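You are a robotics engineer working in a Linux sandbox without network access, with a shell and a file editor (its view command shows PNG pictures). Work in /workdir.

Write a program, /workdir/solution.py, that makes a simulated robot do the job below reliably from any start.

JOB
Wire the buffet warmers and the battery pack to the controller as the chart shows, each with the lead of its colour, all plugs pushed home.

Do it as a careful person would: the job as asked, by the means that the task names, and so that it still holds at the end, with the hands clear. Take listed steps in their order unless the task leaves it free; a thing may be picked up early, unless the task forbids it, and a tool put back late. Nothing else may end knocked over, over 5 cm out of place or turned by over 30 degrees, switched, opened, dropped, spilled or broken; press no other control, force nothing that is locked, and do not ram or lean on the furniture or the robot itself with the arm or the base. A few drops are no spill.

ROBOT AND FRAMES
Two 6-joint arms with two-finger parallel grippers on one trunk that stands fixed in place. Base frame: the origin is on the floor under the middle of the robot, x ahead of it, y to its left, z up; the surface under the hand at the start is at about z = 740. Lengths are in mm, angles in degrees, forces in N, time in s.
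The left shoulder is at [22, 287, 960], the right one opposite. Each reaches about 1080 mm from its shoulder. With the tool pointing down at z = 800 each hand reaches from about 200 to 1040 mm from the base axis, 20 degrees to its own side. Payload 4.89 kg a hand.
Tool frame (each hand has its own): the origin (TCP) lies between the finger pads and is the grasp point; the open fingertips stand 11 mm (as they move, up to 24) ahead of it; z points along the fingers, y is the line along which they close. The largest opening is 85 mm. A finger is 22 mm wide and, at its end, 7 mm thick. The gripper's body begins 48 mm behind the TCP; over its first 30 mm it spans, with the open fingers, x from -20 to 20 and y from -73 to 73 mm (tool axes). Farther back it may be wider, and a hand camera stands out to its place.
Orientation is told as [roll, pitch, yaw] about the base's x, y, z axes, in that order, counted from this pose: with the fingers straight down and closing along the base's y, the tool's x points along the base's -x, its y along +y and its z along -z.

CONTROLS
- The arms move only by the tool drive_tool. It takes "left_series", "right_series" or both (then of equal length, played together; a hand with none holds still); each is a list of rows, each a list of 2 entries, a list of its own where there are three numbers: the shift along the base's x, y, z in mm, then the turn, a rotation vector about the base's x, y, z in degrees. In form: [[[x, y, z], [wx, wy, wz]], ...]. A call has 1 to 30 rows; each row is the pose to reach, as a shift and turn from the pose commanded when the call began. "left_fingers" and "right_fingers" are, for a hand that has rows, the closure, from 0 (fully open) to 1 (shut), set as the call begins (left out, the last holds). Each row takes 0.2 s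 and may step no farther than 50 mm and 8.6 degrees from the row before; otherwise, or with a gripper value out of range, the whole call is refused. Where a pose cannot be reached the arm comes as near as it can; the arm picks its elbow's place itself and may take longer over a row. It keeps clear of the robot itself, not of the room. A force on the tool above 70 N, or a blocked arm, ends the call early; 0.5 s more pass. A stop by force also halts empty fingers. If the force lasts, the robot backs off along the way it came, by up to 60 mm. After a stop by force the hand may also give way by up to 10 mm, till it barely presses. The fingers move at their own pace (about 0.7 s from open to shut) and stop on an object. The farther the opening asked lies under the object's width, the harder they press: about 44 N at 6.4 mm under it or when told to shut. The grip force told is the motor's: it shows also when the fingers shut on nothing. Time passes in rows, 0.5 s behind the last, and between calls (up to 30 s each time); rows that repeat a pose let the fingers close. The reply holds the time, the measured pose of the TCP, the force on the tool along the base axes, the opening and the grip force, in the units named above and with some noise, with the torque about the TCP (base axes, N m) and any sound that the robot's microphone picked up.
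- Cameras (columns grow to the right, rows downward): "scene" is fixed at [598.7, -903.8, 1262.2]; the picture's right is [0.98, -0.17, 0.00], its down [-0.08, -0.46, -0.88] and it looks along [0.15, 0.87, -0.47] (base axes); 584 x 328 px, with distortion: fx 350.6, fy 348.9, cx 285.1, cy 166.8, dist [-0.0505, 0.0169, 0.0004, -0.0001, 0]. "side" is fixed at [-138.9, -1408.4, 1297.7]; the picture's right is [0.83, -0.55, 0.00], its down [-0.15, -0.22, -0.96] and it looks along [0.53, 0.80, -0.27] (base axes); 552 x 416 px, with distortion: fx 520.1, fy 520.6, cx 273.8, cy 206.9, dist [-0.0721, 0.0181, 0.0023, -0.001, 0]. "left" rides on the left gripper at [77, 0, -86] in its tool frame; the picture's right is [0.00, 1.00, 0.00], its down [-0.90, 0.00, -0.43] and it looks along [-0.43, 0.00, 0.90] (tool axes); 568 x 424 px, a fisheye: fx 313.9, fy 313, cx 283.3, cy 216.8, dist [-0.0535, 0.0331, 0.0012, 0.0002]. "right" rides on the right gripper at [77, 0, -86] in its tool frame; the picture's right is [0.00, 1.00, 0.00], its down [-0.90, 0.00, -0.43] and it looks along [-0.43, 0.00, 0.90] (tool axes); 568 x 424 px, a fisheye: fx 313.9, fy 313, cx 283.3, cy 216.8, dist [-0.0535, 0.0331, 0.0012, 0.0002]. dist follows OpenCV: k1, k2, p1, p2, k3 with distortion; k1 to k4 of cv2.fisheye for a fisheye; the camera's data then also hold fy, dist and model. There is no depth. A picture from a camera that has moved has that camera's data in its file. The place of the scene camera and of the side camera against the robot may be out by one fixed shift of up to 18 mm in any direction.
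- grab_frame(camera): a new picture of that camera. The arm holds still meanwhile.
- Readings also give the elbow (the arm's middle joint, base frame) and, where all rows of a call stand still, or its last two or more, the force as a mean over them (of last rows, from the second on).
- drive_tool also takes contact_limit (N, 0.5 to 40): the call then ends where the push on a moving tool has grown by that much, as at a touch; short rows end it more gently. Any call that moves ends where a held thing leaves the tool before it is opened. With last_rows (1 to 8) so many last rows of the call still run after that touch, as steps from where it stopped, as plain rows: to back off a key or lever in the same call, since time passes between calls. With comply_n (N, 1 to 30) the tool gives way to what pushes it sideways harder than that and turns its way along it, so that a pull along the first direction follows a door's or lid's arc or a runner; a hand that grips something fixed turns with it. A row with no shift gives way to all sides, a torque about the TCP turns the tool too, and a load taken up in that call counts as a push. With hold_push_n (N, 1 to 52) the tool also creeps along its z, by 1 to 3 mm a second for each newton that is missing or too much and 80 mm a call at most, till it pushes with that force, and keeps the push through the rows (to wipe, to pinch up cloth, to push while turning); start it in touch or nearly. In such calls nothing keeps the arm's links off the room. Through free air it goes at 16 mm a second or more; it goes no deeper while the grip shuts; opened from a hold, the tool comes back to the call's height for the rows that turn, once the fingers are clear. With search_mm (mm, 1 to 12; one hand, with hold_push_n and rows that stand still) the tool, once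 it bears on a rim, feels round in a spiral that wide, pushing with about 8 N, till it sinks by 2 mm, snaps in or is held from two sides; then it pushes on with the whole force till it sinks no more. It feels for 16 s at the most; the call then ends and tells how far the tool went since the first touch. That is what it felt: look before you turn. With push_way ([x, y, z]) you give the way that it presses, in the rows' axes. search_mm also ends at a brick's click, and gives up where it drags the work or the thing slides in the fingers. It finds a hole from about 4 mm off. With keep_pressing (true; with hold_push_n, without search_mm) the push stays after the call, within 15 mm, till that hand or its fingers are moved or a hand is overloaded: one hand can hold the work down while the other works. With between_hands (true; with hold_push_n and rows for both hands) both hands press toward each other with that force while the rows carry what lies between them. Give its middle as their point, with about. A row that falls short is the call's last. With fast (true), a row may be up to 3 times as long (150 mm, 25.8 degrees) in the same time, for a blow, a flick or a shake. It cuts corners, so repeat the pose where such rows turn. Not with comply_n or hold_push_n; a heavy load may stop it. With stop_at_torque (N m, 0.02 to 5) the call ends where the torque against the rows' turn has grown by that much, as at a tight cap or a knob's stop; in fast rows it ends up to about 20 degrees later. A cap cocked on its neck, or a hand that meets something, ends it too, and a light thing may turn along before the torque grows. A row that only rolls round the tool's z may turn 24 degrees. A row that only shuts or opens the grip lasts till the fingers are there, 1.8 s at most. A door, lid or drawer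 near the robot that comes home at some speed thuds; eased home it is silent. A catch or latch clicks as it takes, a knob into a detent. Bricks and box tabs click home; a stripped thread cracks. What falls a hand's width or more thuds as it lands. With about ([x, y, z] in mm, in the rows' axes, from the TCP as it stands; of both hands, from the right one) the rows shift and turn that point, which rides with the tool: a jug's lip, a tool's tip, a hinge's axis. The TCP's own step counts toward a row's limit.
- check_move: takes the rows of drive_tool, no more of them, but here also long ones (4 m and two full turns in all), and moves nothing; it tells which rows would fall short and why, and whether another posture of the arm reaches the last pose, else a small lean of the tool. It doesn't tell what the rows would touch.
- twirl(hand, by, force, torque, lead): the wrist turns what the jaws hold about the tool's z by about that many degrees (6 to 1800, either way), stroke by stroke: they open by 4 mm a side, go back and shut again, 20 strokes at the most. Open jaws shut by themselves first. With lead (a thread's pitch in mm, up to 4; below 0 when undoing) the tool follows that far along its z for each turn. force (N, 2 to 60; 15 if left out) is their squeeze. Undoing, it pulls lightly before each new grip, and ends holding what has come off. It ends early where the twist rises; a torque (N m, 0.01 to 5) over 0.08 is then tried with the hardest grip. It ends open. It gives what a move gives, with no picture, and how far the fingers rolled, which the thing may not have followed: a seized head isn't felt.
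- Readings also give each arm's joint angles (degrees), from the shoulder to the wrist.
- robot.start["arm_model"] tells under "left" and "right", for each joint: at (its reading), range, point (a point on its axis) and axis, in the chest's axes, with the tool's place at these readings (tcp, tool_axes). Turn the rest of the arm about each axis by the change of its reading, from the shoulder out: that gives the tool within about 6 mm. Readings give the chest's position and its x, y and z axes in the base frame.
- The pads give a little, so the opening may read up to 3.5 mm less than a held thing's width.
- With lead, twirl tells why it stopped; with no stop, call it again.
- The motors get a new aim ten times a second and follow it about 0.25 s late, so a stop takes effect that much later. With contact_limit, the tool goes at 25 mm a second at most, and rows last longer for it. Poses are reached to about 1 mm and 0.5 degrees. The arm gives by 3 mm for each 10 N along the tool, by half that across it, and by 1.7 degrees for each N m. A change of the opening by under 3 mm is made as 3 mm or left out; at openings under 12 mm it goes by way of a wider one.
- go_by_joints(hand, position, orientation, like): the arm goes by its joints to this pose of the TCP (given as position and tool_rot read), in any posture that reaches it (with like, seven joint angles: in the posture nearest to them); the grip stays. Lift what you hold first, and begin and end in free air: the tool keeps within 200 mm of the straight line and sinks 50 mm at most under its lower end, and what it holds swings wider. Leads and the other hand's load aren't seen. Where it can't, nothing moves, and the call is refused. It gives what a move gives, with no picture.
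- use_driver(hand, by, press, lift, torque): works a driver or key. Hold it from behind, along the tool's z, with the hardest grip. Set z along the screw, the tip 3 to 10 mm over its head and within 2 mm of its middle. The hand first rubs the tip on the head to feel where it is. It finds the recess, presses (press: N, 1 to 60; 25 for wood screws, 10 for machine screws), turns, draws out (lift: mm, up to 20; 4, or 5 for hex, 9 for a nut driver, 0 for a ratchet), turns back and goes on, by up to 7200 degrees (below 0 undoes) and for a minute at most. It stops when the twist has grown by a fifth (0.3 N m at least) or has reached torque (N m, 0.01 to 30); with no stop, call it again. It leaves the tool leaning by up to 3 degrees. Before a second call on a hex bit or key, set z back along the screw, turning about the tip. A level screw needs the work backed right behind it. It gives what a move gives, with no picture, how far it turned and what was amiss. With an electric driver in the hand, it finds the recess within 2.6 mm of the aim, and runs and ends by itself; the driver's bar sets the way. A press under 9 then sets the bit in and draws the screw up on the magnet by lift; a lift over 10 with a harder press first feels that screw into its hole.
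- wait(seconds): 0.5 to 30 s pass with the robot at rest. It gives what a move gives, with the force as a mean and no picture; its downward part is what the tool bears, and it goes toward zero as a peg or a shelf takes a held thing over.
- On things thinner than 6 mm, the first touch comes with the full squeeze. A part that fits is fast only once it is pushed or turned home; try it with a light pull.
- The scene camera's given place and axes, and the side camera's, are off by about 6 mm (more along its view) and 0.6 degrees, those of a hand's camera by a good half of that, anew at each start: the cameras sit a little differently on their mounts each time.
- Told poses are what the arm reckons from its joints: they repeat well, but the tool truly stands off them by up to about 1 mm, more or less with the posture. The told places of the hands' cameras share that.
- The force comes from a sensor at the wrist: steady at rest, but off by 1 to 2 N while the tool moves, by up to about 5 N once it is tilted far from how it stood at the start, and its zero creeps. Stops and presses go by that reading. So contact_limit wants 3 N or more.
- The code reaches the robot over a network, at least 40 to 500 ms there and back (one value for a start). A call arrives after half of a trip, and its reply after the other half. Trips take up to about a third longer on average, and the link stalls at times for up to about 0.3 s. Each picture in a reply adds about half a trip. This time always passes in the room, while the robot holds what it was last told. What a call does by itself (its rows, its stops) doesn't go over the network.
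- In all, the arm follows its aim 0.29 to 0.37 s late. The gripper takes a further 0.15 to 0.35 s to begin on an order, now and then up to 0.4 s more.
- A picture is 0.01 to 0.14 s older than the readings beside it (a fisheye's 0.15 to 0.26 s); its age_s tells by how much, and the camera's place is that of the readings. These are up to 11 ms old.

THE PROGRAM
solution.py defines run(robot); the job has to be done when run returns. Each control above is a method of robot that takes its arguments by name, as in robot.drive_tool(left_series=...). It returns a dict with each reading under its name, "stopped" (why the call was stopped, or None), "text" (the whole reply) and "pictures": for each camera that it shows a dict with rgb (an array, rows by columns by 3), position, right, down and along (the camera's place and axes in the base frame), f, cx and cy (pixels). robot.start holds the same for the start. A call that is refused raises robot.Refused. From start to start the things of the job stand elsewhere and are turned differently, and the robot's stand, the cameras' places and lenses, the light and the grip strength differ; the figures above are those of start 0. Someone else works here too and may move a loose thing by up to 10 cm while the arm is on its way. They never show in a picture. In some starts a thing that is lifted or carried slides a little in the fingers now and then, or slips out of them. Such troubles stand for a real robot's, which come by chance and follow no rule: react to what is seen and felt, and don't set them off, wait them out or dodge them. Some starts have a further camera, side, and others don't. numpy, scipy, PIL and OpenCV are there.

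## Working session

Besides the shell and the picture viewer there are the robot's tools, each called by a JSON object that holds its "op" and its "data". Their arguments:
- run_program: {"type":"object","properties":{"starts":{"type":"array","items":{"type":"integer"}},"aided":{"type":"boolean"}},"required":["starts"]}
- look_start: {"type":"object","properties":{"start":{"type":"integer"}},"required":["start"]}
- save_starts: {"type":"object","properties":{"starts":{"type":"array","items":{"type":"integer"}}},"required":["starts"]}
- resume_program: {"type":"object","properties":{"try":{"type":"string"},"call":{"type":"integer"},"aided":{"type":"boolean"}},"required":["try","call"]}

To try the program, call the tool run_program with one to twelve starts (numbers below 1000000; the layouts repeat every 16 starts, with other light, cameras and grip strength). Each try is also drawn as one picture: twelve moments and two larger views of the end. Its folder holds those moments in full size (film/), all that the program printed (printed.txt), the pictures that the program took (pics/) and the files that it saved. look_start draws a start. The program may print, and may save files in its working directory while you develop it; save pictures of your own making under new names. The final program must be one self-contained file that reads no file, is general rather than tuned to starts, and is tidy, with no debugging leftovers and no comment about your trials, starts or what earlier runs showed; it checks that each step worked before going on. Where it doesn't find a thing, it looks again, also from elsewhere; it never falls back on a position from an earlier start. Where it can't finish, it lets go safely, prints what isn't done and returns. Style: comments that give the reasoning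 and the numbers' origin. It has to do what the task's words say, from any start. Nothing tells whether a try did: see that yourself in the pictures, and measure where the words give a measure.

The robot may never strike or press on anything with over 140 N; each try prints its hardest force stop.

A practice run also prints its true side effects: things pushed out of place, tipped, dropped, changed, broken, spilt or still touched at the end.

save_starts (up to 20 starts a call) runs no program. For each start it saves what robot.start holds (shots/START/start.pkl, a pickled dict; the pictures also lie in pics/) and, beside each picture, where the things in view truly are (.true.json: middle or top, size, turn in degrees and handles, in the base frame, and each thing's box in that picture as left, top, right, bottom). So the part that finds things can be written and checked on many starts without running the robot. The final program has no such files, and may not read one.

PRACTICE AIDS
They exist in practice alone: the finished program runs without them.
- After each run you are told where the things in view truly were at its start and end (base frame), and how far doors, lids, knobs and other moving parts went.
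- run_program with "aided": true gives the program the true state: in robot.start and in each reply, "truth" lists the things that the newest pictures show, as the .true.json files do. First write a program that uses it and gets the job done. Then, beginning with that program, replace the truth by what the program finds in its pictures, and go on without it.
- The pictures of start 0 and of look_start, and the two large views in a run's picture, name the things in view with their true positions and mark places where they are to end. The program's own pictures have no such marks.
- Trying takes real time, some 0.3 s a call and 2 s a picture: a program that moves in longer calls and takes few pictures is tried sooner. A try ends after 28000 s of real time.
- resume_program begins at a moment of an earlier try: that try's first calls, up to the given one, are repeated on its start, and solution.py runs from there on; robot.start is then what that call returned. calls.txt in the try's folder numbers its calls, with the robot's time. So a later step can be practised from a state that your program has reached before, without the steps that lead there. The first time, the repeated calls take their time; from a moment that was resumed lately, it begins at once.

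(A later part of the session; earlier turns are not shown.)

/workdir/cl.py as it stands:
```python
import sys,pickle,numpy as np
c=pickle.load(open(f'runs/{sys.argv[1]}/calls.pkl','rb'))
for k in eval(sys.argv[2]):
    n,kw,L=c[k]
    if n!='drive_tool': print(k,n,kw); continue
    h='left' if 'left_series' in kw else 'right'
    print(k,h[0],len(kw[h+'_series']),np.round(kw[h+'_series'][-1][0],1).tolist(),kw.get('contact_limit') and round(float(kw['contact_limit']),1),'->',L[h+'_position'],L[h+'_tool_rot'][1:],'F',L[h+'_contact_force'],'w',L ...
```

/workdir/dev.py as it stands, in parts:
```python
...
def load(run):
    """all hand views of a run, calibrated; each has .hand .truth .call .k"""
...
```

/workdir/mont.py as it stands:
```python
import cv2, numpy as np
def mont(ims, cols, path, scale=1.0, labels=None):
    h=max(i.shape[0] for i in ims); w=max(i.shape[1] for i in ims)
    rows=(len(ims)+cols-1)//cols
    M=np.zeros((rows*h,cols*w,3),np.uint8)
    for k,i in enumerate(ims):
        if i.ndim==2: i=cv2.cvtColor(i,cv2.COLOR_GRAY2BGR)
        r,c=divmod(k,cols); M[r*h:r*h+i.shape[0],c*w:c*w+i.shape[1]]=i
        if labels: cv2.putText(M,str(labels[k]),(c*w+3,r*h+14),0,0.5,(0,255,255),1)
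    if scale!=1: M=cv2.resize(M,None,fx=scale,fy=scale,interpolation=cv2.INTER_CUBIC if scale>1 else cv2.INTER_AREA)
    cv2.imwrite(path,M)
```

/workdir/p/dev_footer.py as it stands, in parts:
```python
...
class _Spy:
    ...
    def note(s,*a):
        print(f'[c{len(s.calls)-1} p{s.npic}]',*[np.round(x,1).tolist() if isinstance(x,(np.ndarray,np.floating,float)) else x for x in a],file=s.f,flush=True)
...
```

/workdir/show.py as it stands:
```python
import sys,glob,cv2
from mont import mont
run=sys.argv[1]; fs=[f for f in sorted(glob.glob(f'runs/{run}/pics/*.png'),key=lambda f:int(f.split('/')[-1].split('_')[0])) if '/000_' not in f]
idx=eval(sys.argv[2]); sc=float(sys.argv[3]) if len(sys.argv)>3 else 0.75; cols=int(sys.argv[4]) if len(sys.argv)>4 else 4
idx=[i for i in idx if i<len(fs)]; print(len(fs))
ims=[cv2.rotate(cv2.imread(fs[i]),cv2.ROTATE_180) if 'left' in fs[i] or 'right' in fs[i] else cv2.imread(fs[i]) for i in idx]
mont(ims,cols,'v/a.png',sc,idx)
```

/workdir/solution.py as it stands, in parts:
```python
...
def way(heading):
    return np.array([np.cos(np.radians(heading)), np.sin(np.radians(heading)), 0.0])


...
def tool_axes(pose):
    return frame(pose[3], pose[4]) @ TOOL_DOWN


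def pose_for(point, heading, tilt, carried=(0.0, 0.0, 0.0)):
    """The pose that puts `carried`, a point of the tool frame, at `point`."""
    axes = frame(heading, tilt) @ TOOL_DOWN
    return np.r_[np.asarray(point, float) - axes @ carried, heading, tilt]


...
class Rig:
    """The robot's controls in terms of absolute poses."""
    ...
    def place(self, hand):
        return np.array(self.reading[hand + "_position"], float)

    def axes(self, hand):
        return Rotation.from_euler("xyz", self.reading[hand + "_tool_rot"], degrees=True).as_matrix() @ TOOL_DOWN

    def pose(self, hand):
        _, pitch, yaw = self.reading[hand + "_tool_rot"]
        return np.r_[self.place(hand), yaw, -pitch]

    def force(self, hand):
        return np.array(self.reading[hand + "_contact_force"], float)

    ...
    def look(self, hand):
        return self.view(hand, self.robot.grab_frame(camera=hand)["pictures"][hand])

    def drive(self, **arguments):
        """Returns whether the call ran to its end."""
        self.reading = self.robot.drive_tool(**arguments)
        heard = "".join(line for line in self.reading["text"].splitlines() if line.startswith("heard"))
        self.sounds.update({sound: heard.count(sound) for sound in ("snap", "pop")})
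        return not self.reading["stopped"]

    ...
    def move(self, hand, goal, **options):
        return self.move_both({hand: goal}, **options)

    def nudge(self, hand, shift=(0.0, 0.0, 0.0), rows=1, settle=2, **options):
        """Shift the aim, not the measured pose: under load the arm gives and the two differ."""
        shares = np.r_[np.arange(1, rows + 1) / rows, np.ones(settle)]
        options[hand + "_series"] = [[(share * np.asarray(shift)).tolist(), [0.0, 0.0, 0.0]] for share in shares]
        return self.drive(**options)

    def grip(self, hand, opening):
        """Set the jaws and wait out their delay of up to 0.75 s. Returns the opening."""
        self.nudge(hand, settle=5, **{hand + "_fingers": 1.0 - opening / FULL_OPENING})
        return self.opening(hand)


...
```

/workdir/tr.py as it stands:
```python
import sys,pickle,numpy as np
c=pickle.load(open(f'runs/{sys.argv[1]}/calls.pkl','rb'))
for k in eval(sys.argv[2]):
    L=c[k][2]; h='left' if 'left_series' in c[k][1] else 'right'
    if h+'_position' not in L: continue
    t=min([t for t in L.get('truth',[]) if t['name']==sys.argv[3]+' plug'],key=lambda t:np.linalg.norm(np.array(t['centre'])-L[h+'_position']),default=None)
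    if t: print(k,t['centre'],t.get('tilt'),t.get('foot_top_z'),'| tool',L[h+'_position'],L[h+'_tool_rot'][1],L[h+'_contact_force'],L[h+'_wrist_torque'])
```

View /workdir/v/a.png

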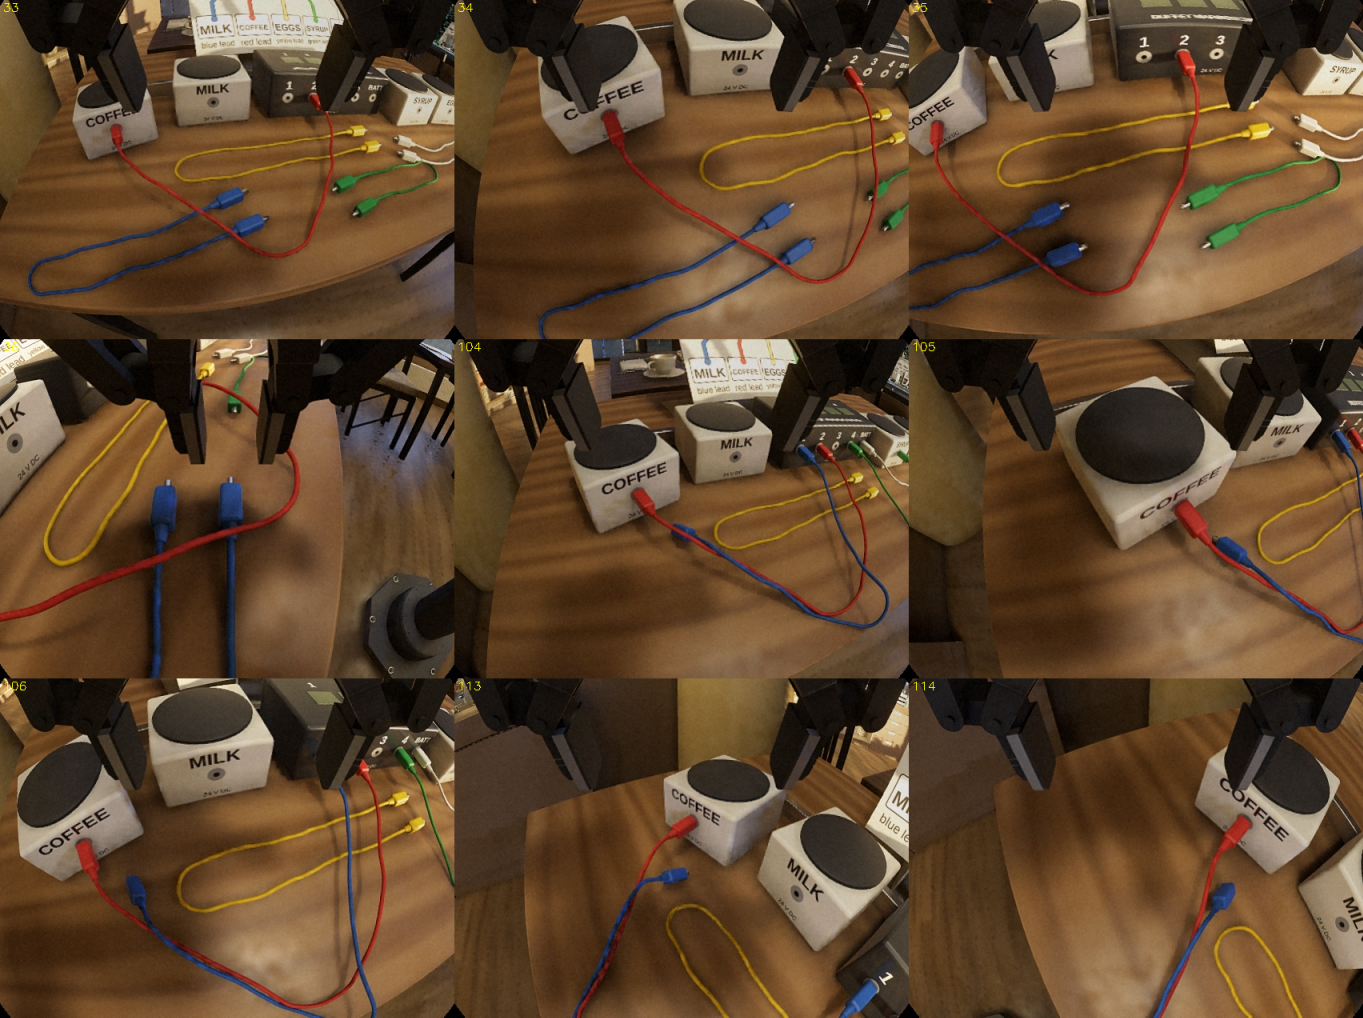

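```bash
cd /workdir && cat e/head.py e/2.py; for r in 015_start2 015_start19; do grep -e PUSHED -e ' ring' -e SETBACK runs/$r/log.txt | cut -c1-150; done
```

```text
import pickle as _pk
def resume_job(robot, run, mounts, boxes, filled=()):
    st=_pk.load(open(f'/workdir/runs/{run}/calls.pkl','rb'))[0][2]
    for k in st:
        if k not in robot.start: robot.start[k]=st[k]
    J=Wiring(robot); J.rig.mounts={h:np.array(m) for h,m in zip(HANDS,mounts)}
    J.boxes=B=[Box(*b) for b in boxes]
    for port, (colour, k) in enumerate((("blue", 1), ("red", 0), ("yellow", 4), ("green", 3), ("white", 5))):
        J.sockets += [Socket(f"port {port + 1}", colour, B[2], (2 - port) * PORT_PITCH), Socket(f"box {k}", colour, B[k])]
    for s in J.sockets: s.filled=s.name in filled
    return J
def run(robot):
    rig=Rig(robot); h='right'; p0=rig.pose(h)
    def line(): return f"{rig.place(h)[0]-p0[0]:.1f}:{rig.force(h)[0]:.0f}"+('SNAP' if rig.heard('snap') else '')+('POP' if rig.heard('pop') else '')
    for dy,dz,dh,dt in ((0,0,0,0),(1.5,0,0,0),(-1.5,0,0,0),(2.5,0,0,0),(-2.5,0,0,0),(0,1.5,0,0),(0,-1.5,0,0),(0,2.5,0,0),(0,-2.5,0,0),(0,3.5,0,0),(-3.5,0,0,0),(0,0,8,0),(0,0,0,8)):
        tip=np.array([-0.3,0,20.7])+26*way(0)@tool_axes(p0)
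        p=pose_for(p0[:3]+tool_axes(p0)@tip+(0,dy,dz),p0[3]+dh,p0[4]+dt,tip)
        rig.move(h,p,settle=1); out=[]; first=not(dy or dz or dh or dt)
        rig.nudge(h,(3,0,0),settle=0)
        for k in range(24):
            rig.nudge(h,(1 if first else 2.5,0,0),settle=1); out.append(line())
            if rig.force(h)[0]<-22 or (not first and rig.heard('snap')): break
        out.append(str(np.round(rig.pose(h)-p,1))+str(rig.force(h)))
        for k in range(14 if first else 0):
            rig.nudge(h,(-1.5,0,0),settle=1); out.append(line())
        rig.move(h,p,step=5,settle=1); out.append(line())
        note('T',(dy,dz,dh,dt),*out)
    rig.look(h)
[c43 p21] ring [-0.7, 0.1, 0.0] 0.2 0.2 5 5
[c47 p21] PUSHED blue plug in the controller False True [1.8, -0.1, -0.1] [-20.9, 2.5, 2.4]
[c65 p26] ring [0.1, -0.2, 0.0] -0.3 -0.3 1 1
[c69 p26] PUSHED blue plug in the warmer False True [2.6, -0.3, -0.1] [-18.4, 1.0, 1.8]
[c108 p37] SETBACK red the plug had to be laid down for a better grip
[c119 p41] SETBACK red the fingers met something on their way down
[c139 p47] ring [-1.9, 0.9, 0.0] 0.2 -0.3 4 4
[c142 p47] PUSHED red plug in the controller False False [-3.8, -0.8, -0.3] [0.5, 0.6, -2.0]
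[c146 p48] ring [-5.4, 0.5, 0.0] -0.3 0.7 4 4
[c149 p48] PUSHED red plug in the controller True False [15.8, 0.6, -0.4] [-3.5, 1.3, 2.4]
[c158 p48] SETBACK red the plug did not snap in
[c183 p57] ring [-29.3, -0.2, -0.4] 0.7 4.2 4 4
[c185 p58] ring [-0.2, 0.0, 0.0] 4.2 4.2 4 4
[c189 p58] PUSHED green plug in the controller False True [2.4, -0.9, -0.2] [-13.4, -1.3, 0.7]
[c208 p63] ring [1.3, -0.7, 0.0] -0.1 -0.1 1 1
[c211 p63] PUSHED green plug in the warmer False True [-0.6, -0.2, 0.3] [-18.3, -1.8, 3.7]
[c248 p74] SETBACK white the plug had to be laid down for a better grip
[c267 p80] ring [0.5, 1.6, 0.0] 4.2 4.7 3 3
[c270 p80] PUSHED white plug in the controller False False [-5.1, -0.5, 0.1] [-0.8, -0.9, 1.2]
[c274 p81] ring [1.4, 1.7, 0.0] 4.7 5.7 3 3
[c277 p81] PUSHED white plug in the controller True True [2.1, -1.5, 4.8] [-5.0, -0.1, 3.1]
[c299 p85] SETBACK white the plug had to be laid down for a better grip
[c313 p90] ring [1.6, -0.6, 0.0] -11.5 -11.5 1 1
[c316 p90] PUSHED white plug in the battery False True [-0.5, -0.1, 1.9] [-17.2, 0.7, 8.2]
[c351 p102] ring [1.8, -0.3, 0.0] 1.6 1.6 1 1
[c355 p102] PUSHED yellow plug in the warmer False True [1.8, 0.2, -0.5] [-16.8, -1.6, 2.4]
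[c374 p107] ring [-6.1, 0.2, 0.0] 5.7 5.2 2 2
[c377 p107] PUSHED yellow plug in the controller False False [-6.6, 0.1, 2.4] [2.1, 0.4, 3.4]
[c381 p108] ring [0.6, 0.7, 0.0] 5.6 4.6 2 2
[c384 p108] PUSHED yellow plug in the controller True False [11.8, 4.1, 6.1] [-2.8, 1.2, 1.5]
[c393 p108] SETBACK yellow the plug did not snap in
[c407 p113] ring [4.3, 0.1, 0.0] 15.2 0.2 2 2
[c411 p113] PUSHED yellow plug in the controller False True [2.7, -0.4, -0.3] [-15.5, 0.9, 1.3]
[c444 p125] ring [-0.1, -0.3, 0.0] 6.6 6.6 1 1
[c449 p125] PUSHED red plug in the warmer False True [7.5, -0.4, -0.4] [-6.8, -2.8, 0.6]
[c467 p130] ring [-2.4, 0.6, 0.0] 0.2 0.2 1 1
[c472 p130] PUSHED red plug in the controller False True [1.7, -0.4, -2.5] [-11.2, 0.0, -3.3]
[c47 p22] ring [-0.4, 0.3, 0.0] 0.6 0.1 5 5
[c51 p22] PUSHED blue plug in the controller False True [2.9, 0.6, 0.0] [-15.6, 3.3, 2.3]
[c69 p27] ring [-0.4, 0.1, 0.0] 7.7 7.7 1 1
[c73 p27] PUSHED blue plug in the warmer False True [2.0, -0.1, 0.2] [-18.8, -0.2, 3.9]
[c106 p39] ring [-1.2, -0.5, 0.0] 0.1 0.1 4 4
[c110 p39] PUSHED red plug in the controller False True [2.2, 0.5, 0.4] [-16.2, -3.7, 1.5]
[c129 p44] ring [-0.5, 0.1, 0.0] 3.4 3.4 1 1
[c133 p44] PUSHED red plug in the warmer False True [1.3, 0.1, 0.1] [-19.2, 0.3, 3.4]
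[c168 p56] ring [0.6, 0.1, 0.0] 0.5 0.5 1 1
[c171 p56] PUSHED white plug in the battery False True [0.2, -0.1, -0.1] [-17.7, -0.9, 2.9]
[c189 p61] ring [-1.7, 0.1, 0.0] 0.1 0.1 3 3
[c193 p61] PUSHED white plug in the controller False True [3.1, -1.0, 0.1] [-16.1, -6.1, 2.4]
[c226 p73] ring [-0.9, -0.1, 0.0] 0.1 0.6 2 2
[c229 p73] PUSHED green plug in the controller False True [-0.2, -0.3, 0.1] [-17.6, -2.9, 3.9]
[c247 p78] ring [0.6, 0.4, 0.0] 2.9 2.9 1 1
[c251 p78] PUSHED green plug in the warmer False True [2.3, 0.0, 0.3] [-17.9, -4.0, 2.6]
[c284 p90] ring [0.2, -0.0, 0.0] 2.4 2.4 1 1
[c289 p90] PUSHED yellow plug in the controller False True [13.4, -0.9, -0.2] [-12.2, -0.4, -0.6]
[c314 p98] ring [0.4, 0.6, 0.0] -0.1 -0.1 1 1
[c317 p98] PUSHED yellow plug in the warmer False True [0.5, -0.4, 1.7] [-16.5, -4.2, 2.8]
```

```bash
cd /workdir && python3 tr.py 015_start2 "range(369,386)" yellow; python3 cl.py 015_start2 "[377,384]"; python3 show.py 015_start2 "[102,103,104,105,106,107,108,109,112]" 0.8 3
```

```text
370 [782.0, 106.0, 752.0] 77 [739.0, 766.0] | tool [780.4, 107.1, 771.2] 0.3 [-0.2, 0.0, 0.6] [-0.01, -0.03, 0.02]
371 [781.0, 106.0, 752.0] 76 [738.0, 765.0] | tool [780.4, 107.1, 771.2] 0.3 [0.1, 0.0, 0.5] [0.0, 0.01, 0.03]
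372 [781.0, 106.0, 869.0] 76 [856.0, 882.0] | tool [780.2, 107.2, 889.1] 0.3 [0.4, -0.1, -1.4] [0.01, 0.04, -0.02]
373 [845.0, 42.0, 865.0] 90 [858.0, 873.0] | tool [837.9, 41.8, 884.0] -14.3 [0.4, 0.8, -0.5] [-0.1, 0.05, -0.02]
375 [844.0, 76.0, 801.0] 90 [794.0, 809.0] | tool [836.8, 75.2, 820.0] -14.6 [0.6, 1.3, -0.4] [-0.16, 0.07, -0.05]
376 [859.0, 77.0, 781.0] 90 [773.0, 788.0] | tool [852.0, 76.6, 799.3] -14.4 [0.0, 2.1, -1.0] [-0.29, -0.05, -0.09]
377 [867.0, 78.0, 782.0] 89 [775.0, 790.0] | tool [860.3, 77.6, 801.8] -14.1 [2.1, 0.4, 3.4] [-0.13, -0.08, -0.07]
378 [867.0, 78.0, 782.0] 90 [775.0, 789.0] | tool [859.9, 77.5, 801.4] -14.7 [-1.2, 1.4, 4.0] [-0.12, -0.06, -0.04]
379 [841.0, 75.0, 780.0] 89 [772.0, 787.0] | tool [834.7, 74.6, 799.3] -14.3 [1.2, 1.4, -1.2] [-0.17, 0.13, -0.04]
380 [838.0, 44.0, 864.0] 89 [857.0, 872.0] | tool [831.3, 43.2, 883.6] -14.5 [0.8, 1.4, -1.4] [-0.18, 0.08, -0.05]
382 [846.0, 69.0, 800.0] 89 [793.0, 808.0] | tool [839.8, 68.1, 819.8] -14.4 [1.3, 1.7, -0.8] [-0.23, 0.15, -0.03]
383 [860.0, 72.0, 780.0] 89 [772.0, 787.0] | tool [853.5, 70.5, 799.0] -14.7 [0.6, 1.4, -1.5] [-0.17, 0.03, -0.04]
384 [881.0, 83.0, 786.0] 79 [774.0, 799.0] | tool [882.1, 82.0, 806.1] -4.1 [-2.8, 1.2, 1.5] [-0.12, -0.15, -0.17]
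385 [881.0, 83.0, 786.0] 79 [774.0, 798.0] | tool [882.1, 81.9, 806.0] -4.2 [-1.6, 0.8, 2.1] [0.02, -0.08, -0.05]
377 l 12 [19.9, 2.0, 0.0] 26.0 -> [860.3, 77.6, 801.8] [-14.1, 6.0] F [2.1, 0.4, 3.4] w 14.1 t 868.0 stopped in row 9 (left hand): the force on the tool changed by as much as was asked; the commanded pose now lies on the row's line, as far along as the tool got
384 l 5 [0.0, 0.0, 0.0] None -> [882.1, 82.0, 806.1] [-4.1, 12.1] F [-2.8, 1.2, 1.5] w 14.1 t 889.0 the left tool went since the first touch: [20.8, 9.7, 6.1] stopped in row 5 (left hand): it sank and bears again, or is held from two sides; the commanded pose is now the measured one
136
```

View /workdir/v/a.png

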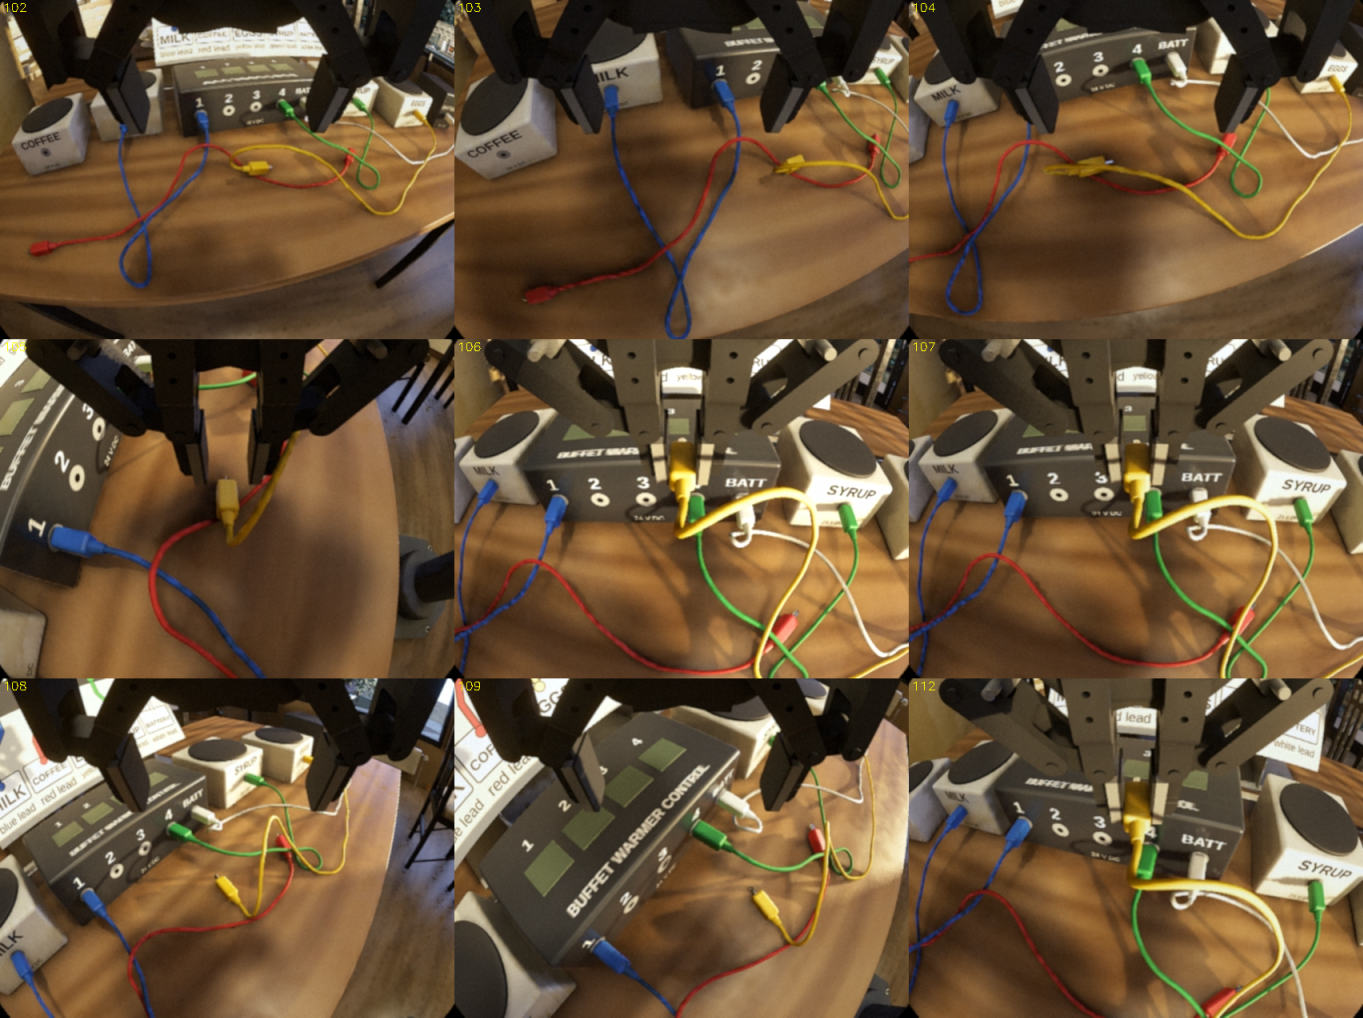

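```bash
cd /workdir && cat > land.py <<'E'
import sys,pickle,re,numpy as np
np.set_printoptions(suppress=True,precision=0,linewidth=200)
for run in sys.argv[1:]:
    c=pickle.load(open(f'runs/{run}/calls.pkl','rb')); L=open(f'runs/{run}/log.txt').read().splitlines(); print(run)
    for l in L:
        m=re.match(r'\[c(\d+) p(\d+)\] PLAN (.*)',l)
        if not m or l.endswith('None'): continue
        k=int(m[1]); col=m[3].split()[0]; hand=m[3].split()[5]; land=eval(l[l.rindex('['):])
        ks=next((j for j in range(k,k+14) if c[j][1].get('camera')=='scene'),None)
        if ks is None: continue
        w=np.array([np.cos(np.radians(land[2])),np.sin(np.radians(land[2]))]); F=np.array([w,[-w[1],w[0]]]).T
        out=[]
        for j in (ks,ks+1,ks+2):
            X=c[j][2]; p=np.array((X if j>ks else c[j-1][2])[hand+'_position']); P=[t for t in X.get('truth',[]) if t['name']==col+' plug']
            if P:
                t=max(P,key=lambda t:np.linalg.norm(np.array(t['centre'])-p)); q=np.array(t['centre']); out.append(f"{np.r_[(q[:2]-land[:2])@F,t.get('foot_top_z',[0])[0]-740]} t{t.get('tilt')} hand {np.r_[(p[:2]-land[:2])@F,p[2]-740]}")
        print(' ',col,hand[0],land,c[ks-1][2][hand+'_tool_rot'][1:],*out,sep=' | ')
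E
python3 land.py 015_start0 015_start2 015_start19
```

```text
015_start0
  | red | r | [700.0, 279.5, 108.4] | [-75.3, 38.7] | [ 38. -26.   8.] t3 hand [ 37. -27. 560.] | [ 27. -10.  -6.] t40 hand [ 36. -28. 490.] | [ 19. -12.   0.] t90 hand [-255.  -57.  150.]
  | white | r | [730.0, -530.5, -97.6] | [-29.7, -9.0] | [40. 13. 16.] t11 hand [ 28.  58. 640.] | [43.  3. -5.] t51 hand [ 28.  58. 569.] | [ 77. -10.   0.] t90 hand [-399.   53.  150.]
  | green | r | [745.0, -289.2, -100.4] | [-29.8, 7.2] | [35.  7. 20.] t8 hand [  9.  56. 450.] | [18. -9. -5.] t32 hand [  8.  55. 379.] | [  1. -13.   0.] t90 hand [-205.   54.  150.]
  | blue | l | [745.0, 385.8, 97.6] | [-29.9, -1.0] | [-102.  -38.   24.] t20 hand [ 18. -58. 550.] | [-102.  -38.   24.] t20 hand [ 18. -57. 480.] | [-102.  -38.   24.] t20 hand [-294.  -53.  149.]
  | yellow | r | [700.0, 10.8, 97.2] | [-44.9, 28.6] | [37. -5.  0.] t2 hand [ 45. -48. 630.] | [29. 13. -5.] t52 hand [ 45. -48. 560.] | [16.  6.  0.] t90 hand [-333.  -53.  150.]
015_start2
  | blue | l | [744.4, 485.0, 97.1] | [-30.3, 6.1] | [17.  4.  7.] t1 hand [ 25. -58. 550.] | [29. 13. -5.] t41 hand [ 25. -58. 479.] | [11. 12.  0.] t90 hand [-291.  -53.  149.]
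  | red | l | [744.4, 470.0, 96.8] | [-30.1, 5.2] | [-128.   23.   29.] t28 hand [ 24. -57. 558.] | [-128.   22.   29.] t28 hand [ 25. -58. 490.] | [-151.   19.    0.] t89 hand [-322.  -53.  149.]
  | red | l | [744.4, 470.0, 96.8] | [-29.8, 5.0] | [35. -7. 35.] t6 hand [ 25. -58. 559.] | [18. -3. -5.] t32 hand [ 24. -58. 489.] | [34. 35.  0.] t90 hand [-321.  -54.  149.]
  | green | l | [744.4, -130.0, -109.7] | [-45.2, -32.5] | [48. 16. 18.] t4 hand [ 38.  51. 449.] | [ 6. 10. -4.] t31 hand [ 37.  51. 378.] | [-22.  11.   0.] t90 hand [-162.   58.  150.]
  | white | r | [729.4, -430.0, -97.0] | [-29.8, -2.3] | [ 33. 116.  34.] t13 hand [ 21.  58. 639.] | [ 19. 110.  -5.] t50 hand [ 22.  58. 569.] | [ 48. 113.   0.] t90 hand [-394.   53.  149.]
  | white | r | [729.4, -430.0, -97.0] | [-30.2, -2.2] | [-86.  50.  29.] t22 hand [ 20.  58. 639.] | [80. 76. -6.] t52 hand [ 21.  58. 570.] | [71. 66.  0.] t90 hand [-393.   52.  149.]
  | yellow | r | [729.4, 154.5, 90.7] | [-75.1, 34.4] | [-46. -53.   0.] t26 hand [ 42. -25. 628.] | [-47. -53.  -4.] t67 hand [ 42. -25. 559.] | [-50. -52.  -3.] t71 hand [-180.  -38.  354.]
  | red | l | [759.4, 79.5, -84.9] | [-45.1, -22.0] | [-7.  2. 19.] t11 hand [ 50.  46. 559.] | [43. 20. -6.] t52 hand [ 50.  46. 489.] | [19. 17.  0.] t90 hand [-303.   47.  148.]
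015_start19
  | blue | l | [649.6, 449.6, 99.5] | [-29.9, 4.6] | [24. -1.  6.] t2 hand [ 21. -58. 549.] | [27.  9. -5.] t41 hand [ 20. -58. 480.] | [ 7. 10.  0.] t90 hand [-311.  -55.  150.]
  | red | r | [664.6, 314.6, 100.4] | [-74.8, 41.3] | [ 25. -24.   7.] t2 hand [ 41. -26. 559.] | [ 85. -28.  -5.] t56 hand [ 42. -26. 490.] | [ 77. -21.   0.] t90 hand [-220.  -54.  150.]
  | white | r | [724.6, -30.4, 91.3] | [-45.0, 25.7] | [33. 20.  3.] t3 hand [ 47. -48. 640.] | [ 23. -24.  -5.] t57 hand [ 47. -47. 569.] | [ 17. -27.   0.] t90 hand [-171.  -49.  359.]
  | green | r | [709.6, -240.5, -90.2] | [-30.0, 10.8] | [32. 15. 18.] t4 hand [ 15.  58. 450.] | [ 32. -10.  -4.] t25 hand [ 15.  57. 379.] | [  4. -21.   0.] t90 hand [-195.   50.  149.]
  | yellow | l | [694.6, -240.5, -92.8] | [-75.2, -37.1] | [-141.  -30.   30.] t28 hand [ 43.  24. 630.] | [-141.  -30.   30.] t28 hand [ 44.  25. 559.] | [-190.  -49.    0.] t79 hand [-240.   52.  150.]
```

```bash
cd /workdir && python3 cl.py 015_start0 "range(44,53)"; python3 tr.py 015_start0 "range(46,53)" red; python3 cl.py 015_start2 "range(141,152)";  python3 tr.py 015_start2 "range(141,152)" red; cat build.sh
```

```text
44 r 4 [0.8, 0.2, -70.1] None -> [715.2, 322.7, 1229.6] [-74.9, 40.5] F [1.7, 0.1, -1.2] w 14.0 t 110.2
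45 r 23 [119.7, -266.5, -340.0] None -> [834.6, 55.9, 889.8] [-15.0, -0.2] F [0.4, 0.2, -0.1] w 14.0 t 115.6
46 r 4 [4.6, 0.3, -3.6] None -> [838.9, 56.5, 886.1] [-13.3, 0.2] F [0.1, -0.7, -0.1] w 14.0 t 117.1
47 grab_frame {'camera': 'right'}
48 r 5 [9.5, -32.1, -64.9] None -> [848.5, 24.7, 820.6] [-13.3, -0.3] F [0.4, 0.0, 0.0] w 14.0 t 119.2
49 r 5 [14.9, -0.3, -19.4] None -> [863.6, 24.1, 801.4] [-13.7, 0.4] F [0.2, 0.1, -0.4] w 14.0 t 121.0
50 r 12 [20.0, 0.0, 0.0] 26.0 -> [879.1, 25.0, 801.7] [-13.0, 0.1] F [-16.9, -1.3, 1.2] w 14.0 t 124.1 heard: snap
51 r 3 [-2.5, -0.2, 0.0] None -> [879.0, 24.9, 801.6] [-13.2, 0.2] F [-10.2, -0.5, 0.7] w 14.0 t 125.4
52 r 6 [0.0, 0.0, 0.0] None -> [879.0, 24.9, 801.6] [-13.2, 0.2] F [-0.1, -0.1, -0.6] w 25.6 t 128.2
46 [845.0, 56.0, 867.0] 90 [860.0, 874.0] | tool [838.9, 56.5, 886.1] -13.3 [0.1, -0.7, -0.1] [0.07, -0.01, 0.03]
48 [854.0, 25.0, 801.0] 90 [794.0, 808.0] | tool [848.5, 24.7, 820.6] -13.3 [0.4, 0.0, 0.0] [-0.02, 0.04, 0.01]
49 [869.0, 24.0, 782.0] 90 [775.0, 789.0] | tool [863.6, 24.1, 801.4] -13.7 [0.2, 0.1, -0.4] [-0.05, 0.0, 0.02]
50 [885.0, 25.0, 782.0] 89 [775.0, 789.0] | tool [879.1, 25.0, 801.7] -13.0 [-16.9, -1.3, 1.2] [-0.08, 0.13, -0.1]
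51 [885.0, 25.0, 782.0] 90 [775.0, 789.0] | tool [879.0, 24.9, 801.6] -13.2 [-10.2, -0.5, 0.7] [-0.01, 0.08, -0.02]
52 [885.0, 25.0, 782.0] 90 [775.0, 789.0] | tool [879.0, 24.9, 801.6] -13.2 [-0.1, -0.1, -0.6] [-0.01, -0.04, 0.01]
141 l 5 [15.4, 0.2, -19.9] None -> [854.1, 126.6, 801.7] [-22.9, -0.4] F [0.5, 1.1, -0.7] w 14.1 t 313.8
142 l 12 [20.0, -0.1, 0.0] 26.0 -> [865.4, 125.8, 801.9] [-22.1, -0.5] F [0.5, 0.6, -2.0] w 14.1 t 316.6 stopped in row 11 (left hand): the force on the tool changed by as much as was asked; the commanded pose now lies on the row's line, as far along as the tool got
143 l 3 [0.1, 0.1, -0.0] None -> [865.4, 125.8, 802.0] [-22.0, -0.5] F [0.0, 0.9, -1.6] w 14.1 t 317.9
144 l 5 [-25.0, 0.1, 0.0] None -> [840.8, 126.1, 801.6] [-21.9, -0.5] F [1.0, 2.0, -0.9] w 14.1 t 319.5
145 l 8 [-7.6, 31.8, 85.4] None -> [833.4, 157.9, 886.7] [-22.8, -0.6] F [1.1, 0.9, -1.6] w 14.1 t 321.8
146 grab_frame {'camera': 'left'}
147 l 5 [1.3, -32.9, -64.7] None -> [834.5, 124.9, 822.2] [-23.2, 0.9] F [1.0, 1.7, -0.5] w 14.1 t 323.8
148 l 5 [15.2, 0.3, -20.2] None -> [850.0, 125.6, 802.1] [-23.1, 0.9] F [1.0, 1.5, -1.8] w 14.1 t 325.5
149 l 5 [0.0, 0.0, 0.0] None -> [884.3, 126.2, 803.7] [-13.0, 0.0] F [-3.5, 1.3, 2.4] w 14.1 t 337.4 the left tool went since the first touch: [25.8, 1.5, 1.9] stopped in row 5 (left hand): it sank and bears again, or is held from two sides; the commanded pose is now the measured one
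150 l 3 [-0.5, 0.2, 0.0] None -> [884.2, 126.2, 803.6] [-13.3, 0.0] F [0.3, 0.4, 2.4] w 14.1 t 338.7
151 l 6 [-25.0, -0.3, 0.0] None -> [859.5, 126.7, 802.3] [-13.0, 0.1] F [0.7, 0.9, -1.0] w 14.1 t 340.5
141 [869.0, 126.0, 785.0] 83 [775.0, 795.0] | tool [854.1, 126.6, 801.7] -22.9 [0.5, 1.1, -0.7] [-0.15, 0.04, -0.06]
142 [880.0, 126.0, 785.0] 82 [775.0, 795.0] | tool [865.4, 125.8, 801.9] -22.1 [0.5, 0.6, -2.0] [-0.17, -0.18, -0.08]
143 [880.0, 126.0, 785.0] 82 [775.0, 796.0] | tool [865.4, 125.8, 802.0] -22.0 [0.0, 0.9, -1.6] [-0.18, -0.13, -0.08]
144 [856.0, 126.0, 785.0] 82 [774.0, 795.0] | tool [840.8, 126.1, 801.6] -21.9 [1.0, 2.0, -0.9] [-0.25, 0.08, -0.1]
145 [848.0, 158.0, 870.0] 83 [860.0, 880.0] | tool [833.4, 157.9, 886.7] -22.8 [1.1, 0.9, -1.6] [-0.14, 0.06, -0.07]
147 [850.0, 125.0, 806.0] 83 [796.0, 816.0] | tool [834.5, 124.9, 822.2] -23.2 [1.0, 1.7, -0.5] [-0.21, 0.12, -0.09]
148 [865.0, 126.0, 785.0] 83 [776.0, 795.0] | tool [850.0, 125.6, 802.1] -23.1 [1.0, 1.5, -1.8] [-0.2, 0.05, -0.07]
149 [881.0, 126.0, 785.0] 81 [775.0, 796.0] | tool [884.3, 126.2, 803.7] -13.0 [-3.5, 1.3, 2.4] [-0.07, 0.09, -0.03]
150 [881.0, 126.0, 785.0] 81 [775.0, 796.0] | tool [884.2, 126.2, 803.6] -13.3 [0.3, 0.4, 2.4] [-0.06, 0.01, -0.02]
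151 [856.0, 126.0, 784.0] 81 [773.0, 795.0] | tool [859.5, 126.7, 802.3] -13.0 [0.7, 0.9, -1.0] [-0.12, 0.06, -0.02]
cd /workdir; cat p/[0-9]*.py p/dev_footer.py > solution.py && python -c "import solution"
```

```bash
cd /workdir && cat > e/head.py <<'E'
import pickle as _pk
def resumed(robot, run):
    st=_pk.load(open(f'/workdir/runs/{run}/calls.pkl','rb'))[0][2]
    for k in st:
        if k not in robot.start: robot.start[k]=st[k]
E
cat > e/3.py <<'E'
def run(robot):
    resumed(robot,'015_start0')
    rig=Rig(robot); h='right'; p0=rig.pose(h); X=way(0)
    carried=np.array([-0.3,0,20.3]); c0=p0[:3]+tool_axes(p0)@carried; tip=carried+26*X@tool_axes(p0); c0[1]=24.7
    def tr():
        t=min([t for t in rig.reading.get('truth',[]) if t['name']=='red plug'],key=lambda t:np.linalg.norm(np.array(t['centre'])-rig.place(h)),default={})
        b=[t for t in rig.reading.get('truth',[]) if 'control' in t['name']]
        return f"{t.get('centre')} t{t.get('tilt')} F{rig.force(h).tolist()} M{rig.reading[h+'_wrist_torque']} box {b and (b[0]['centre'][:2],b[0]['yaw'])} {dict(rig.sounds)}"
    rig.look(h)
    for dz,dt,how in ((0,-8,'loose'),(0,8,'loose'),(0,-13,'loose'),(-3.5,0,'loose'),(0,-13,'rock'),(0,13,'rock'),(3.5,0,'loose')):
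        p=pose_for(c0+26*X+(0,0,dz),0.2,p0[4]+dt,tip)
        rig.move(h,p,settle=1); s=rig.sounds['snap']; note('TRIAL',dz,dt,how,tr())
        rig.nudge(h,20*X,rows=10,contact_limit=26); note(' push',tr())
        if rig.sounds['snap']==s:
            if how=='loose':
                rig.grip(h,19); note(' open',tr())
                here=rig.place(h)+rig.axes(h)@tip
                rig.move(h,pose_for(np.r_[here[0],c0[1:]],0.2,p0[4],tip),settle=1); note(' moved',tr())
                rig.grip(h,0); note(' shut',tr())
                rig.nudge(h,14*X,rows=7,contact_limit=26); note(' push2',tr())
            else:
                rows=[[(X*5).tolist(),[0,a,0]] for a in (0,3,6,9,12,9,6,3,0,-3,-6,-9,-12,-8,-4,0,0)]
                rig.drive(right_series=rows,about=(rig.axes(h)@tip).tolist()); note(' rocked',tr())
        if rig.sounds['snap']>s:
            rig.nudge(h,0.15*rig.force(h)*(1,1,0)); rig.grip(h,20)
            t=min([t for t in rig.reading.get('truth',[]) if t['name']=='red plug'],key=lambda t:np.linalg.norm(np.array(t['centre'])-rig.place(h)))
            c0[0]=t['centre'][0]-16
            rig.move(h,pose_for(c0+16*X,0.2,p0[4],carried),settle=1); rig.grip(h,0)
        rig.nudge(h,-20*X,rows=7); note(' out',tr())
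    rig.look(h)
E
cat p/[0-9]*.py e/head.py e/3.py p/dev_footer.py > solution.py; sed -n 48,52p runs/015_start0/calls.txt | cut -c1-150
```

```text
48 119.2 s drive_tool
49 121.0 s drive_tool
50 124.1 s drive_tool
51 125.4 s drive_tool
52 128.2 s drive_tool
```

{"op": "resume_program", "data": {"try": "015_start0", "call": 49, "aided": true}}

```text
start 0: the program ran to its end; ended at 227 s after 53 calls; force stops 0; side effects: none; picture: runs/016_start0/film.png
truly, at the start (base frame, mm): red lead middle [657.0, -436.0, 743.0]; red plug middle [672.0, -291.0, 747.0], turned 22.0 degrees; red plug middle [712.0, -301.0, 747.0], turned 62.0 degrees; blue lead middle [687.0, 319.0, 743.0]; blue plug middle [707.0, 175.0, 747.0], turned 93.0 degrees; blue plug middle [747.0, 187.0, 747.0], turned 97.0 degrees; yellow lead middle [814.0, 118.0, 743.0]; yellow plug middle [805.0, -49.0, 747.0], turned 82.0 degrees; yellow plug middle [847.0, -46.0, 747.0], turned 122.0 degrees; green lead middle [735.0, -79.0, 743.0]; green plug middle [700.0, 31.0, 747.0], turned 132.0 degrees; green plug middle [741.0, 41.0, 747.0], turned 104.0 degrees; white lead middle [770.0, -287.0, 743.0]; white plug middle [772.0, -118.0, 747.0], turned -128.0 degrees; white plug middle [809.0, -138.0, 747.0], turned 40.0 degrees; battery pack middle [897.0, -487.0, 791.0], turned -79.0 degrees
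truly, at the end (base frame, mm): red lead middle [737.0, 123.0, 760.0]; red plug middle [706.0, 300.0, 749.0], turned 4.0 degrees; red plug middle [882.0, 39.0, 747.0], turned -134.0 degrees; blue lead middle [687.0, 319.0, 743.0]; blue plug middle [707.0, 175.0, 747.0], turned -30.0 degrees; blue plug middle [747.0, 187.0, 747.0], turned 111.0 degrees; yellow lead middle [814.0, 118.0, 743.0]; yellow plug middle [805.0, -49.0, 747.0], turned 82.0 degrees; yellow plug middle [847.0, -46.0, 747.0], turned 122.0 degrees; green lead middle [735.0, -79.0, 743.0]; green plug middle [700.0, 31.0, 747.0], turned -147.0 degrees; green plug middle [741.0, 41.0, 747.0], turned 25.0 degrees; white lead middle [771.0, -287.0, 743.0]; white plug middle [772.0, -118.0, 747.0], turned -138.0 degrees; white plug middle [809.0, -138.0, 747.0], turned 40.0 degrees; warmer controller middle [961.0, -19.0, 784.0], turned -90.0 degrees
```

```bash
cd /workdir && grep -v '  \. ' runs/016_start0/log.txt | cut -c1-200
```

```text
[c2 p1] TRIAL 0 -8 loose [870.0, 25.0, 786.0] t82 F[-0.3, -0.1, -0.3] M[0.01, -0.04, -0.01] box ([960.0, -20.0], -90.0) {'snap': 0, 'pop': 0}
[c3 p1]  push [882.0, 25.0, 785.0] t82 F[-2.1, -1.0, -0.5] M[0.04, -0.12, 0.0] box ([961.0, -20.0], -90.0) {'snap': 0, 'pop': 0}
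[c4 p1]  open [882.0, 25.0, 783.0] t87 F[-0.7, -0.4, 0.2] M[0.04, -0.09, 0.01] box ([961.0, -20.0], -90.0) {'snap': 0, 'pop': 0}
[c5 p1]  moved [882.0, 25.0, 783.0] t87 F[0.4, 0.3, -0.6] M[-0.08, 0.01, -0.01] box ([961.0, -20.0], -90.0) {'snap': 0, 'pop': 0}
[c6 p1]  shut [882.0, 25.0, 783.0] t87 F[0.2, -0.4, -0.5] M[-0.03, 0.03, 0.0] box ([961.0, -20.0], -90.0) {'snap': 0, 'pop': 0}
[c7 p1]  push2 [885.0, 25.0, 783.0] t87 F[-1.8, -0.7, -0.1] M[-0.03, 0.0, -0.01] box ([961.0, -20.0], -90.0) {'snap': 1, 'pop': 0}
[c12 p1]  out [866.0, 25.0, 783.0] t89 F[0.5, 0.0, -0.5] M[-0.01, 0.04, 0.01] box ([959.0, -20.0], -89.0) {'snap': 1, 'pop': 1}
[c13 p1] TRIAL 0 8 loose [871.0, 25.0, 779.0] t96 F[0.5, -0.6, -0.4] M[0.04, 0.01, 0.05] box ([959.0, -20.0], -89.0) {'snap': 1, 'pop': 1}
[c14 p1]  push [881.0, 26.0, 779.0] t98 F[0.7, -0.1, -0.3] M[-0.02, 0.1, 0.0] box ([961.0, -19.0], -90.0) {'snap': 1, 'pop': 1}
[c15 p1]  open [881.0, 26.0, 781.0] t93 F[0.3, -0.3, -0.2] M[0.0, 0.01, 0.02] box ([961.0, -19.0], -90.0) {'snap': 1, 'pop': 1}
[c16 p1]  moved [881.0, 26.0, 781.0] t93 F[-0.1, -0.4, -0.1] M[0.02, -0.03, 0.01] box ([961.0, -19.0], -90.0) {'snap': 1, 'pop': 1}
[c17 p1]  shut [881.0, 26.0, 781.0] t93 F[0.3, 2.1, -0.6] M[0.11, -0.01, 0.1] box ([961.0, -19.0], -90.0) {'snap': 1, 'pop': 1}
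[c18 p1]  push2 [886.0, 26.0, 781.0] t91 F[0.1, 0.4, 1.5] M[0.04, 0.01, -0.03] box ([961.0, -19.0], -90.0) {'snap': 2, 'pop': 1}
[c23 p1]  out [866.0, 25.0, 782.0] t91 F[0.6, -0.5, -0.5] M[0.05, 0.05, 0.02] box ([961.0, -19.0], -90.0) {'snap': 2, 'pop': 2}
[c24 p1] TRIAL 0 -13 loose [870.0, 25.0, 788.0] t78 F[0.4, -0.2, -0.7] M[0.04, 0.05, 0.01] box ([961.0, -19.0], -90.0) {'snap': 2, 'pop': 2}
[c25 p1]  push [873.0, 24.0, 787.0] t78 F[-0.4, 0.0, 0.0] M[0.0, -0.06, 0.02] box ([961.0, -19.0], -90.0) {'snap': 2, 'pop': 2}
[c26 p1]  open [882.0, 39.0, 747.0] t90 F[-0.3, -0.2, 0.2] M[0.03, -0.05, 0.02] box ([961.0, -19.0], -90.0) {'snap': 2, 'pop': 2}
[c27 p1]  moved [882.0, 39.0, 747.0] t90 F[0.2, -0.3, -0.7] M[0.03, -0.03, 0.04] box ([961.0, -19.0], -90.0) {'snap': 2, 'pop': 2}
[c28 p1]  shut [882.0, 39.0, 747.0] t90 F[0.3, -0.5, -0.6] M[0.06, 0.01, 0.03] box ([961.0, -19.0], -90.0) {'snap': 2, 'pop': 2}
[c29 p1]  push2 [882.0, 39.0, 747.0] t90 F[-0.4, 0.0, -0.6] M[-0.02, -0.09, 0.01] box ([961.0, -19.0], -90.0) {'snap': 2, 'pop': 2}
[c30 p1]  out [882.0, 39.0, 747.0] t90 F[0.5, 0.0, -0.1] M[-0.01, 0.04, 0.02] box ([961.0, -19.0], -90.0) {'snap': 2, 'pop': 2}
[c31 p1] TRIAL -3.5 0 loose [882.0, 39.0, 747.0] t90 F[-0.1, -0.1, -0.3] M[-0.01, -0.05, 0.02] box ([961.0, -19.0], -90.0) {'snap': 2, 'pop': 2}
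[c32 p1]  push [882.0, 39.0, 747.0] t90 F[-0.4, -0.5, -0.9] M[0.05, -0.1, 0.02] box ([961.0, -19.0], -90.0) {'snap': 2, 'pop': 2}
[c33 p1]  open [882.0, 39.0, 747.0] t90 F[0.2, -0.1, -0.7] M[-0.01, -0.02, 0.02] box ([961.0, -19.0], -90.0) {'snap': 2, 'pop': 2}
[c34 p1]  moved [882.0, 39.0, 747.0] t90 F[0.4, 0.2, -0.8] M[-0.05, 0.0, -0.01] box ([961.0, -19.0], -90.0) {'snap': 2, 'pop': 2}
[c35 p1]  shut [882.0, 39.0, 747.0] t90 F[0.5, 0.2, -1.0] M[-0.07, 0.02, 0.0] box ([961.0, -19.0], -90.0) {'snap': 2, 'pop': 2}
[c36 p1]  push2 [882.0, 39.0, 747.0] t90 F[-3.9, -0.8, 1.3] M[-0.04, -0.01, -0.03] box ([961.0, -19.0], -90.0) {'snap': 2, 'pop': 2}
[c37 p1]  out [882.0, 39.0, 747.0] t90 F[0.6, 0.0, -0.9] M[-0.02, 0.05, 0.02] box ([961.0, -19.0], -90.0) {'snap': 2, 'pop': 2}
[c38 p1] TRIAL 0 -13 rock [882.0, 39.0, 747.0] t90 F[-0.2, 0.7, -0.2] M[-0.09, -0.01, 0.02] box ([961.0, -19.0], -90.0) {'snap': 2, 'pop': 2}
[c39 p1]  push [882.0, 39.0, 747.0] t90 F[-0.2, 0.1, -0.2] M[0.0, -0.04, -0.01] box ([961.0, -19.0], -90.0) {'snap': 2, 'pop': 2}
[c40 p1]  rocked [882.0, 39.0, 747.0] t90 F[-0.6, 0.1, -0.2] M[-0.01, -0.09, 0.0] box ([961.0, -19.0], -90.0) {'snap': 2, 'pop': 2}
[c41 p1]  out [882.0, 39.0, 747.0] t90 F[0.0, 0.0, -0.3] M[0.01, -0.01, 0.02] box ([961.0, -19.0], -90.0) {'snap': 2, 'pop': 2}
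[c42 p1] TRIAL 0 13 rock [882.0, 39.0, 747.0] t90 F[0.6, -0.2, -0.9] M[-0.02, 0.0, 0.01] box ([961.0, -19.0], -90.0) {'snap': 2, 'pop': 2}
[c43 p1]  push [882.0, 39.0, 747.0] t90 F[-2.5, 0.4, -1.9] M[-0.06, -0.05, 0.0] box ([961.0, -19.0], -90.0) {'snap': 2, 'pop': 2}
[c44 p1]  rocked [882.0, 39.0, 747.0] t90 F[-17.0, -0.9, 0.4] M[-0.11, 0.19, -0.05] box ([961.0, -19.0], -90.0) {'snap': 2, 'pop': 2}
[c45 p1]  out [882.0, 39.0, 747.0] t90 F[1.2, -0.1, -1.0] M[-0.01, 0.05, 0.03] box ([961.0, -19.0], -90.0) {'snap': 2, 'pop': 2}
[c46 p1] TRIAL 3.5 0 loose [882.0, 39.0, 747.0] t90 F[0.2, -0.3, -1.1] M[0.03, -0.02, 0.02] box ([961.0, -19.0], -90.0) {'snap': 2, 'pop': 2}
[c47 p1]  push [882.0, 39.0, 747.0] t90 F[0.1, -0.2, -0.4] M[0.01, -0.02, 0.01] box ([961.0, -19.0], -90.0) {'snap': 2, 'pop': 2}
[c48 p1]  open [882.0, 39.0, 747.0] t90 F[-0.3, -0.1, -0.2] M[-0.01, -0.04, 0.01] box ([961.0, -19.0], -90.0) {'snap': 2, 'pop': 2}
[c49 p1]  moved [882.0, 39.0, 747.0] t90 F[0.1, -0.3, -0.3] M[0.04, 0.0, 0.02] box ([961.0, -19.0], -90.0) {'snap': 2, 'pop': 2}
[c50 p1]  shut [882.0, 39.0, 747.0] t90 F[0.4, -0.3, -0.5] M[0.03, 0.01, 0.02] box ([961.0, -19.0], -90.0) {'snap': 2, 'pop': 2}
[c51 p1]  push2 [882.0, 39.0, 747.0] t90 F[-1.1, -0.6, 0.1] M[0.02, 0.02, 0.02] box ([961.0, -19.0], -90.0) {'snap': 2, 'pop': 2}
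[c52 p1]  out [882.0, 39.0, 747.0] t90 F[0.6, -0.3, -0.4] M[0.02, 0.05, 0.03] box ([961.0, -19.0], -90.0) {'snap': 2, 'pop': 2}
[c53 p2] real 201.4 cpu 0.7
```

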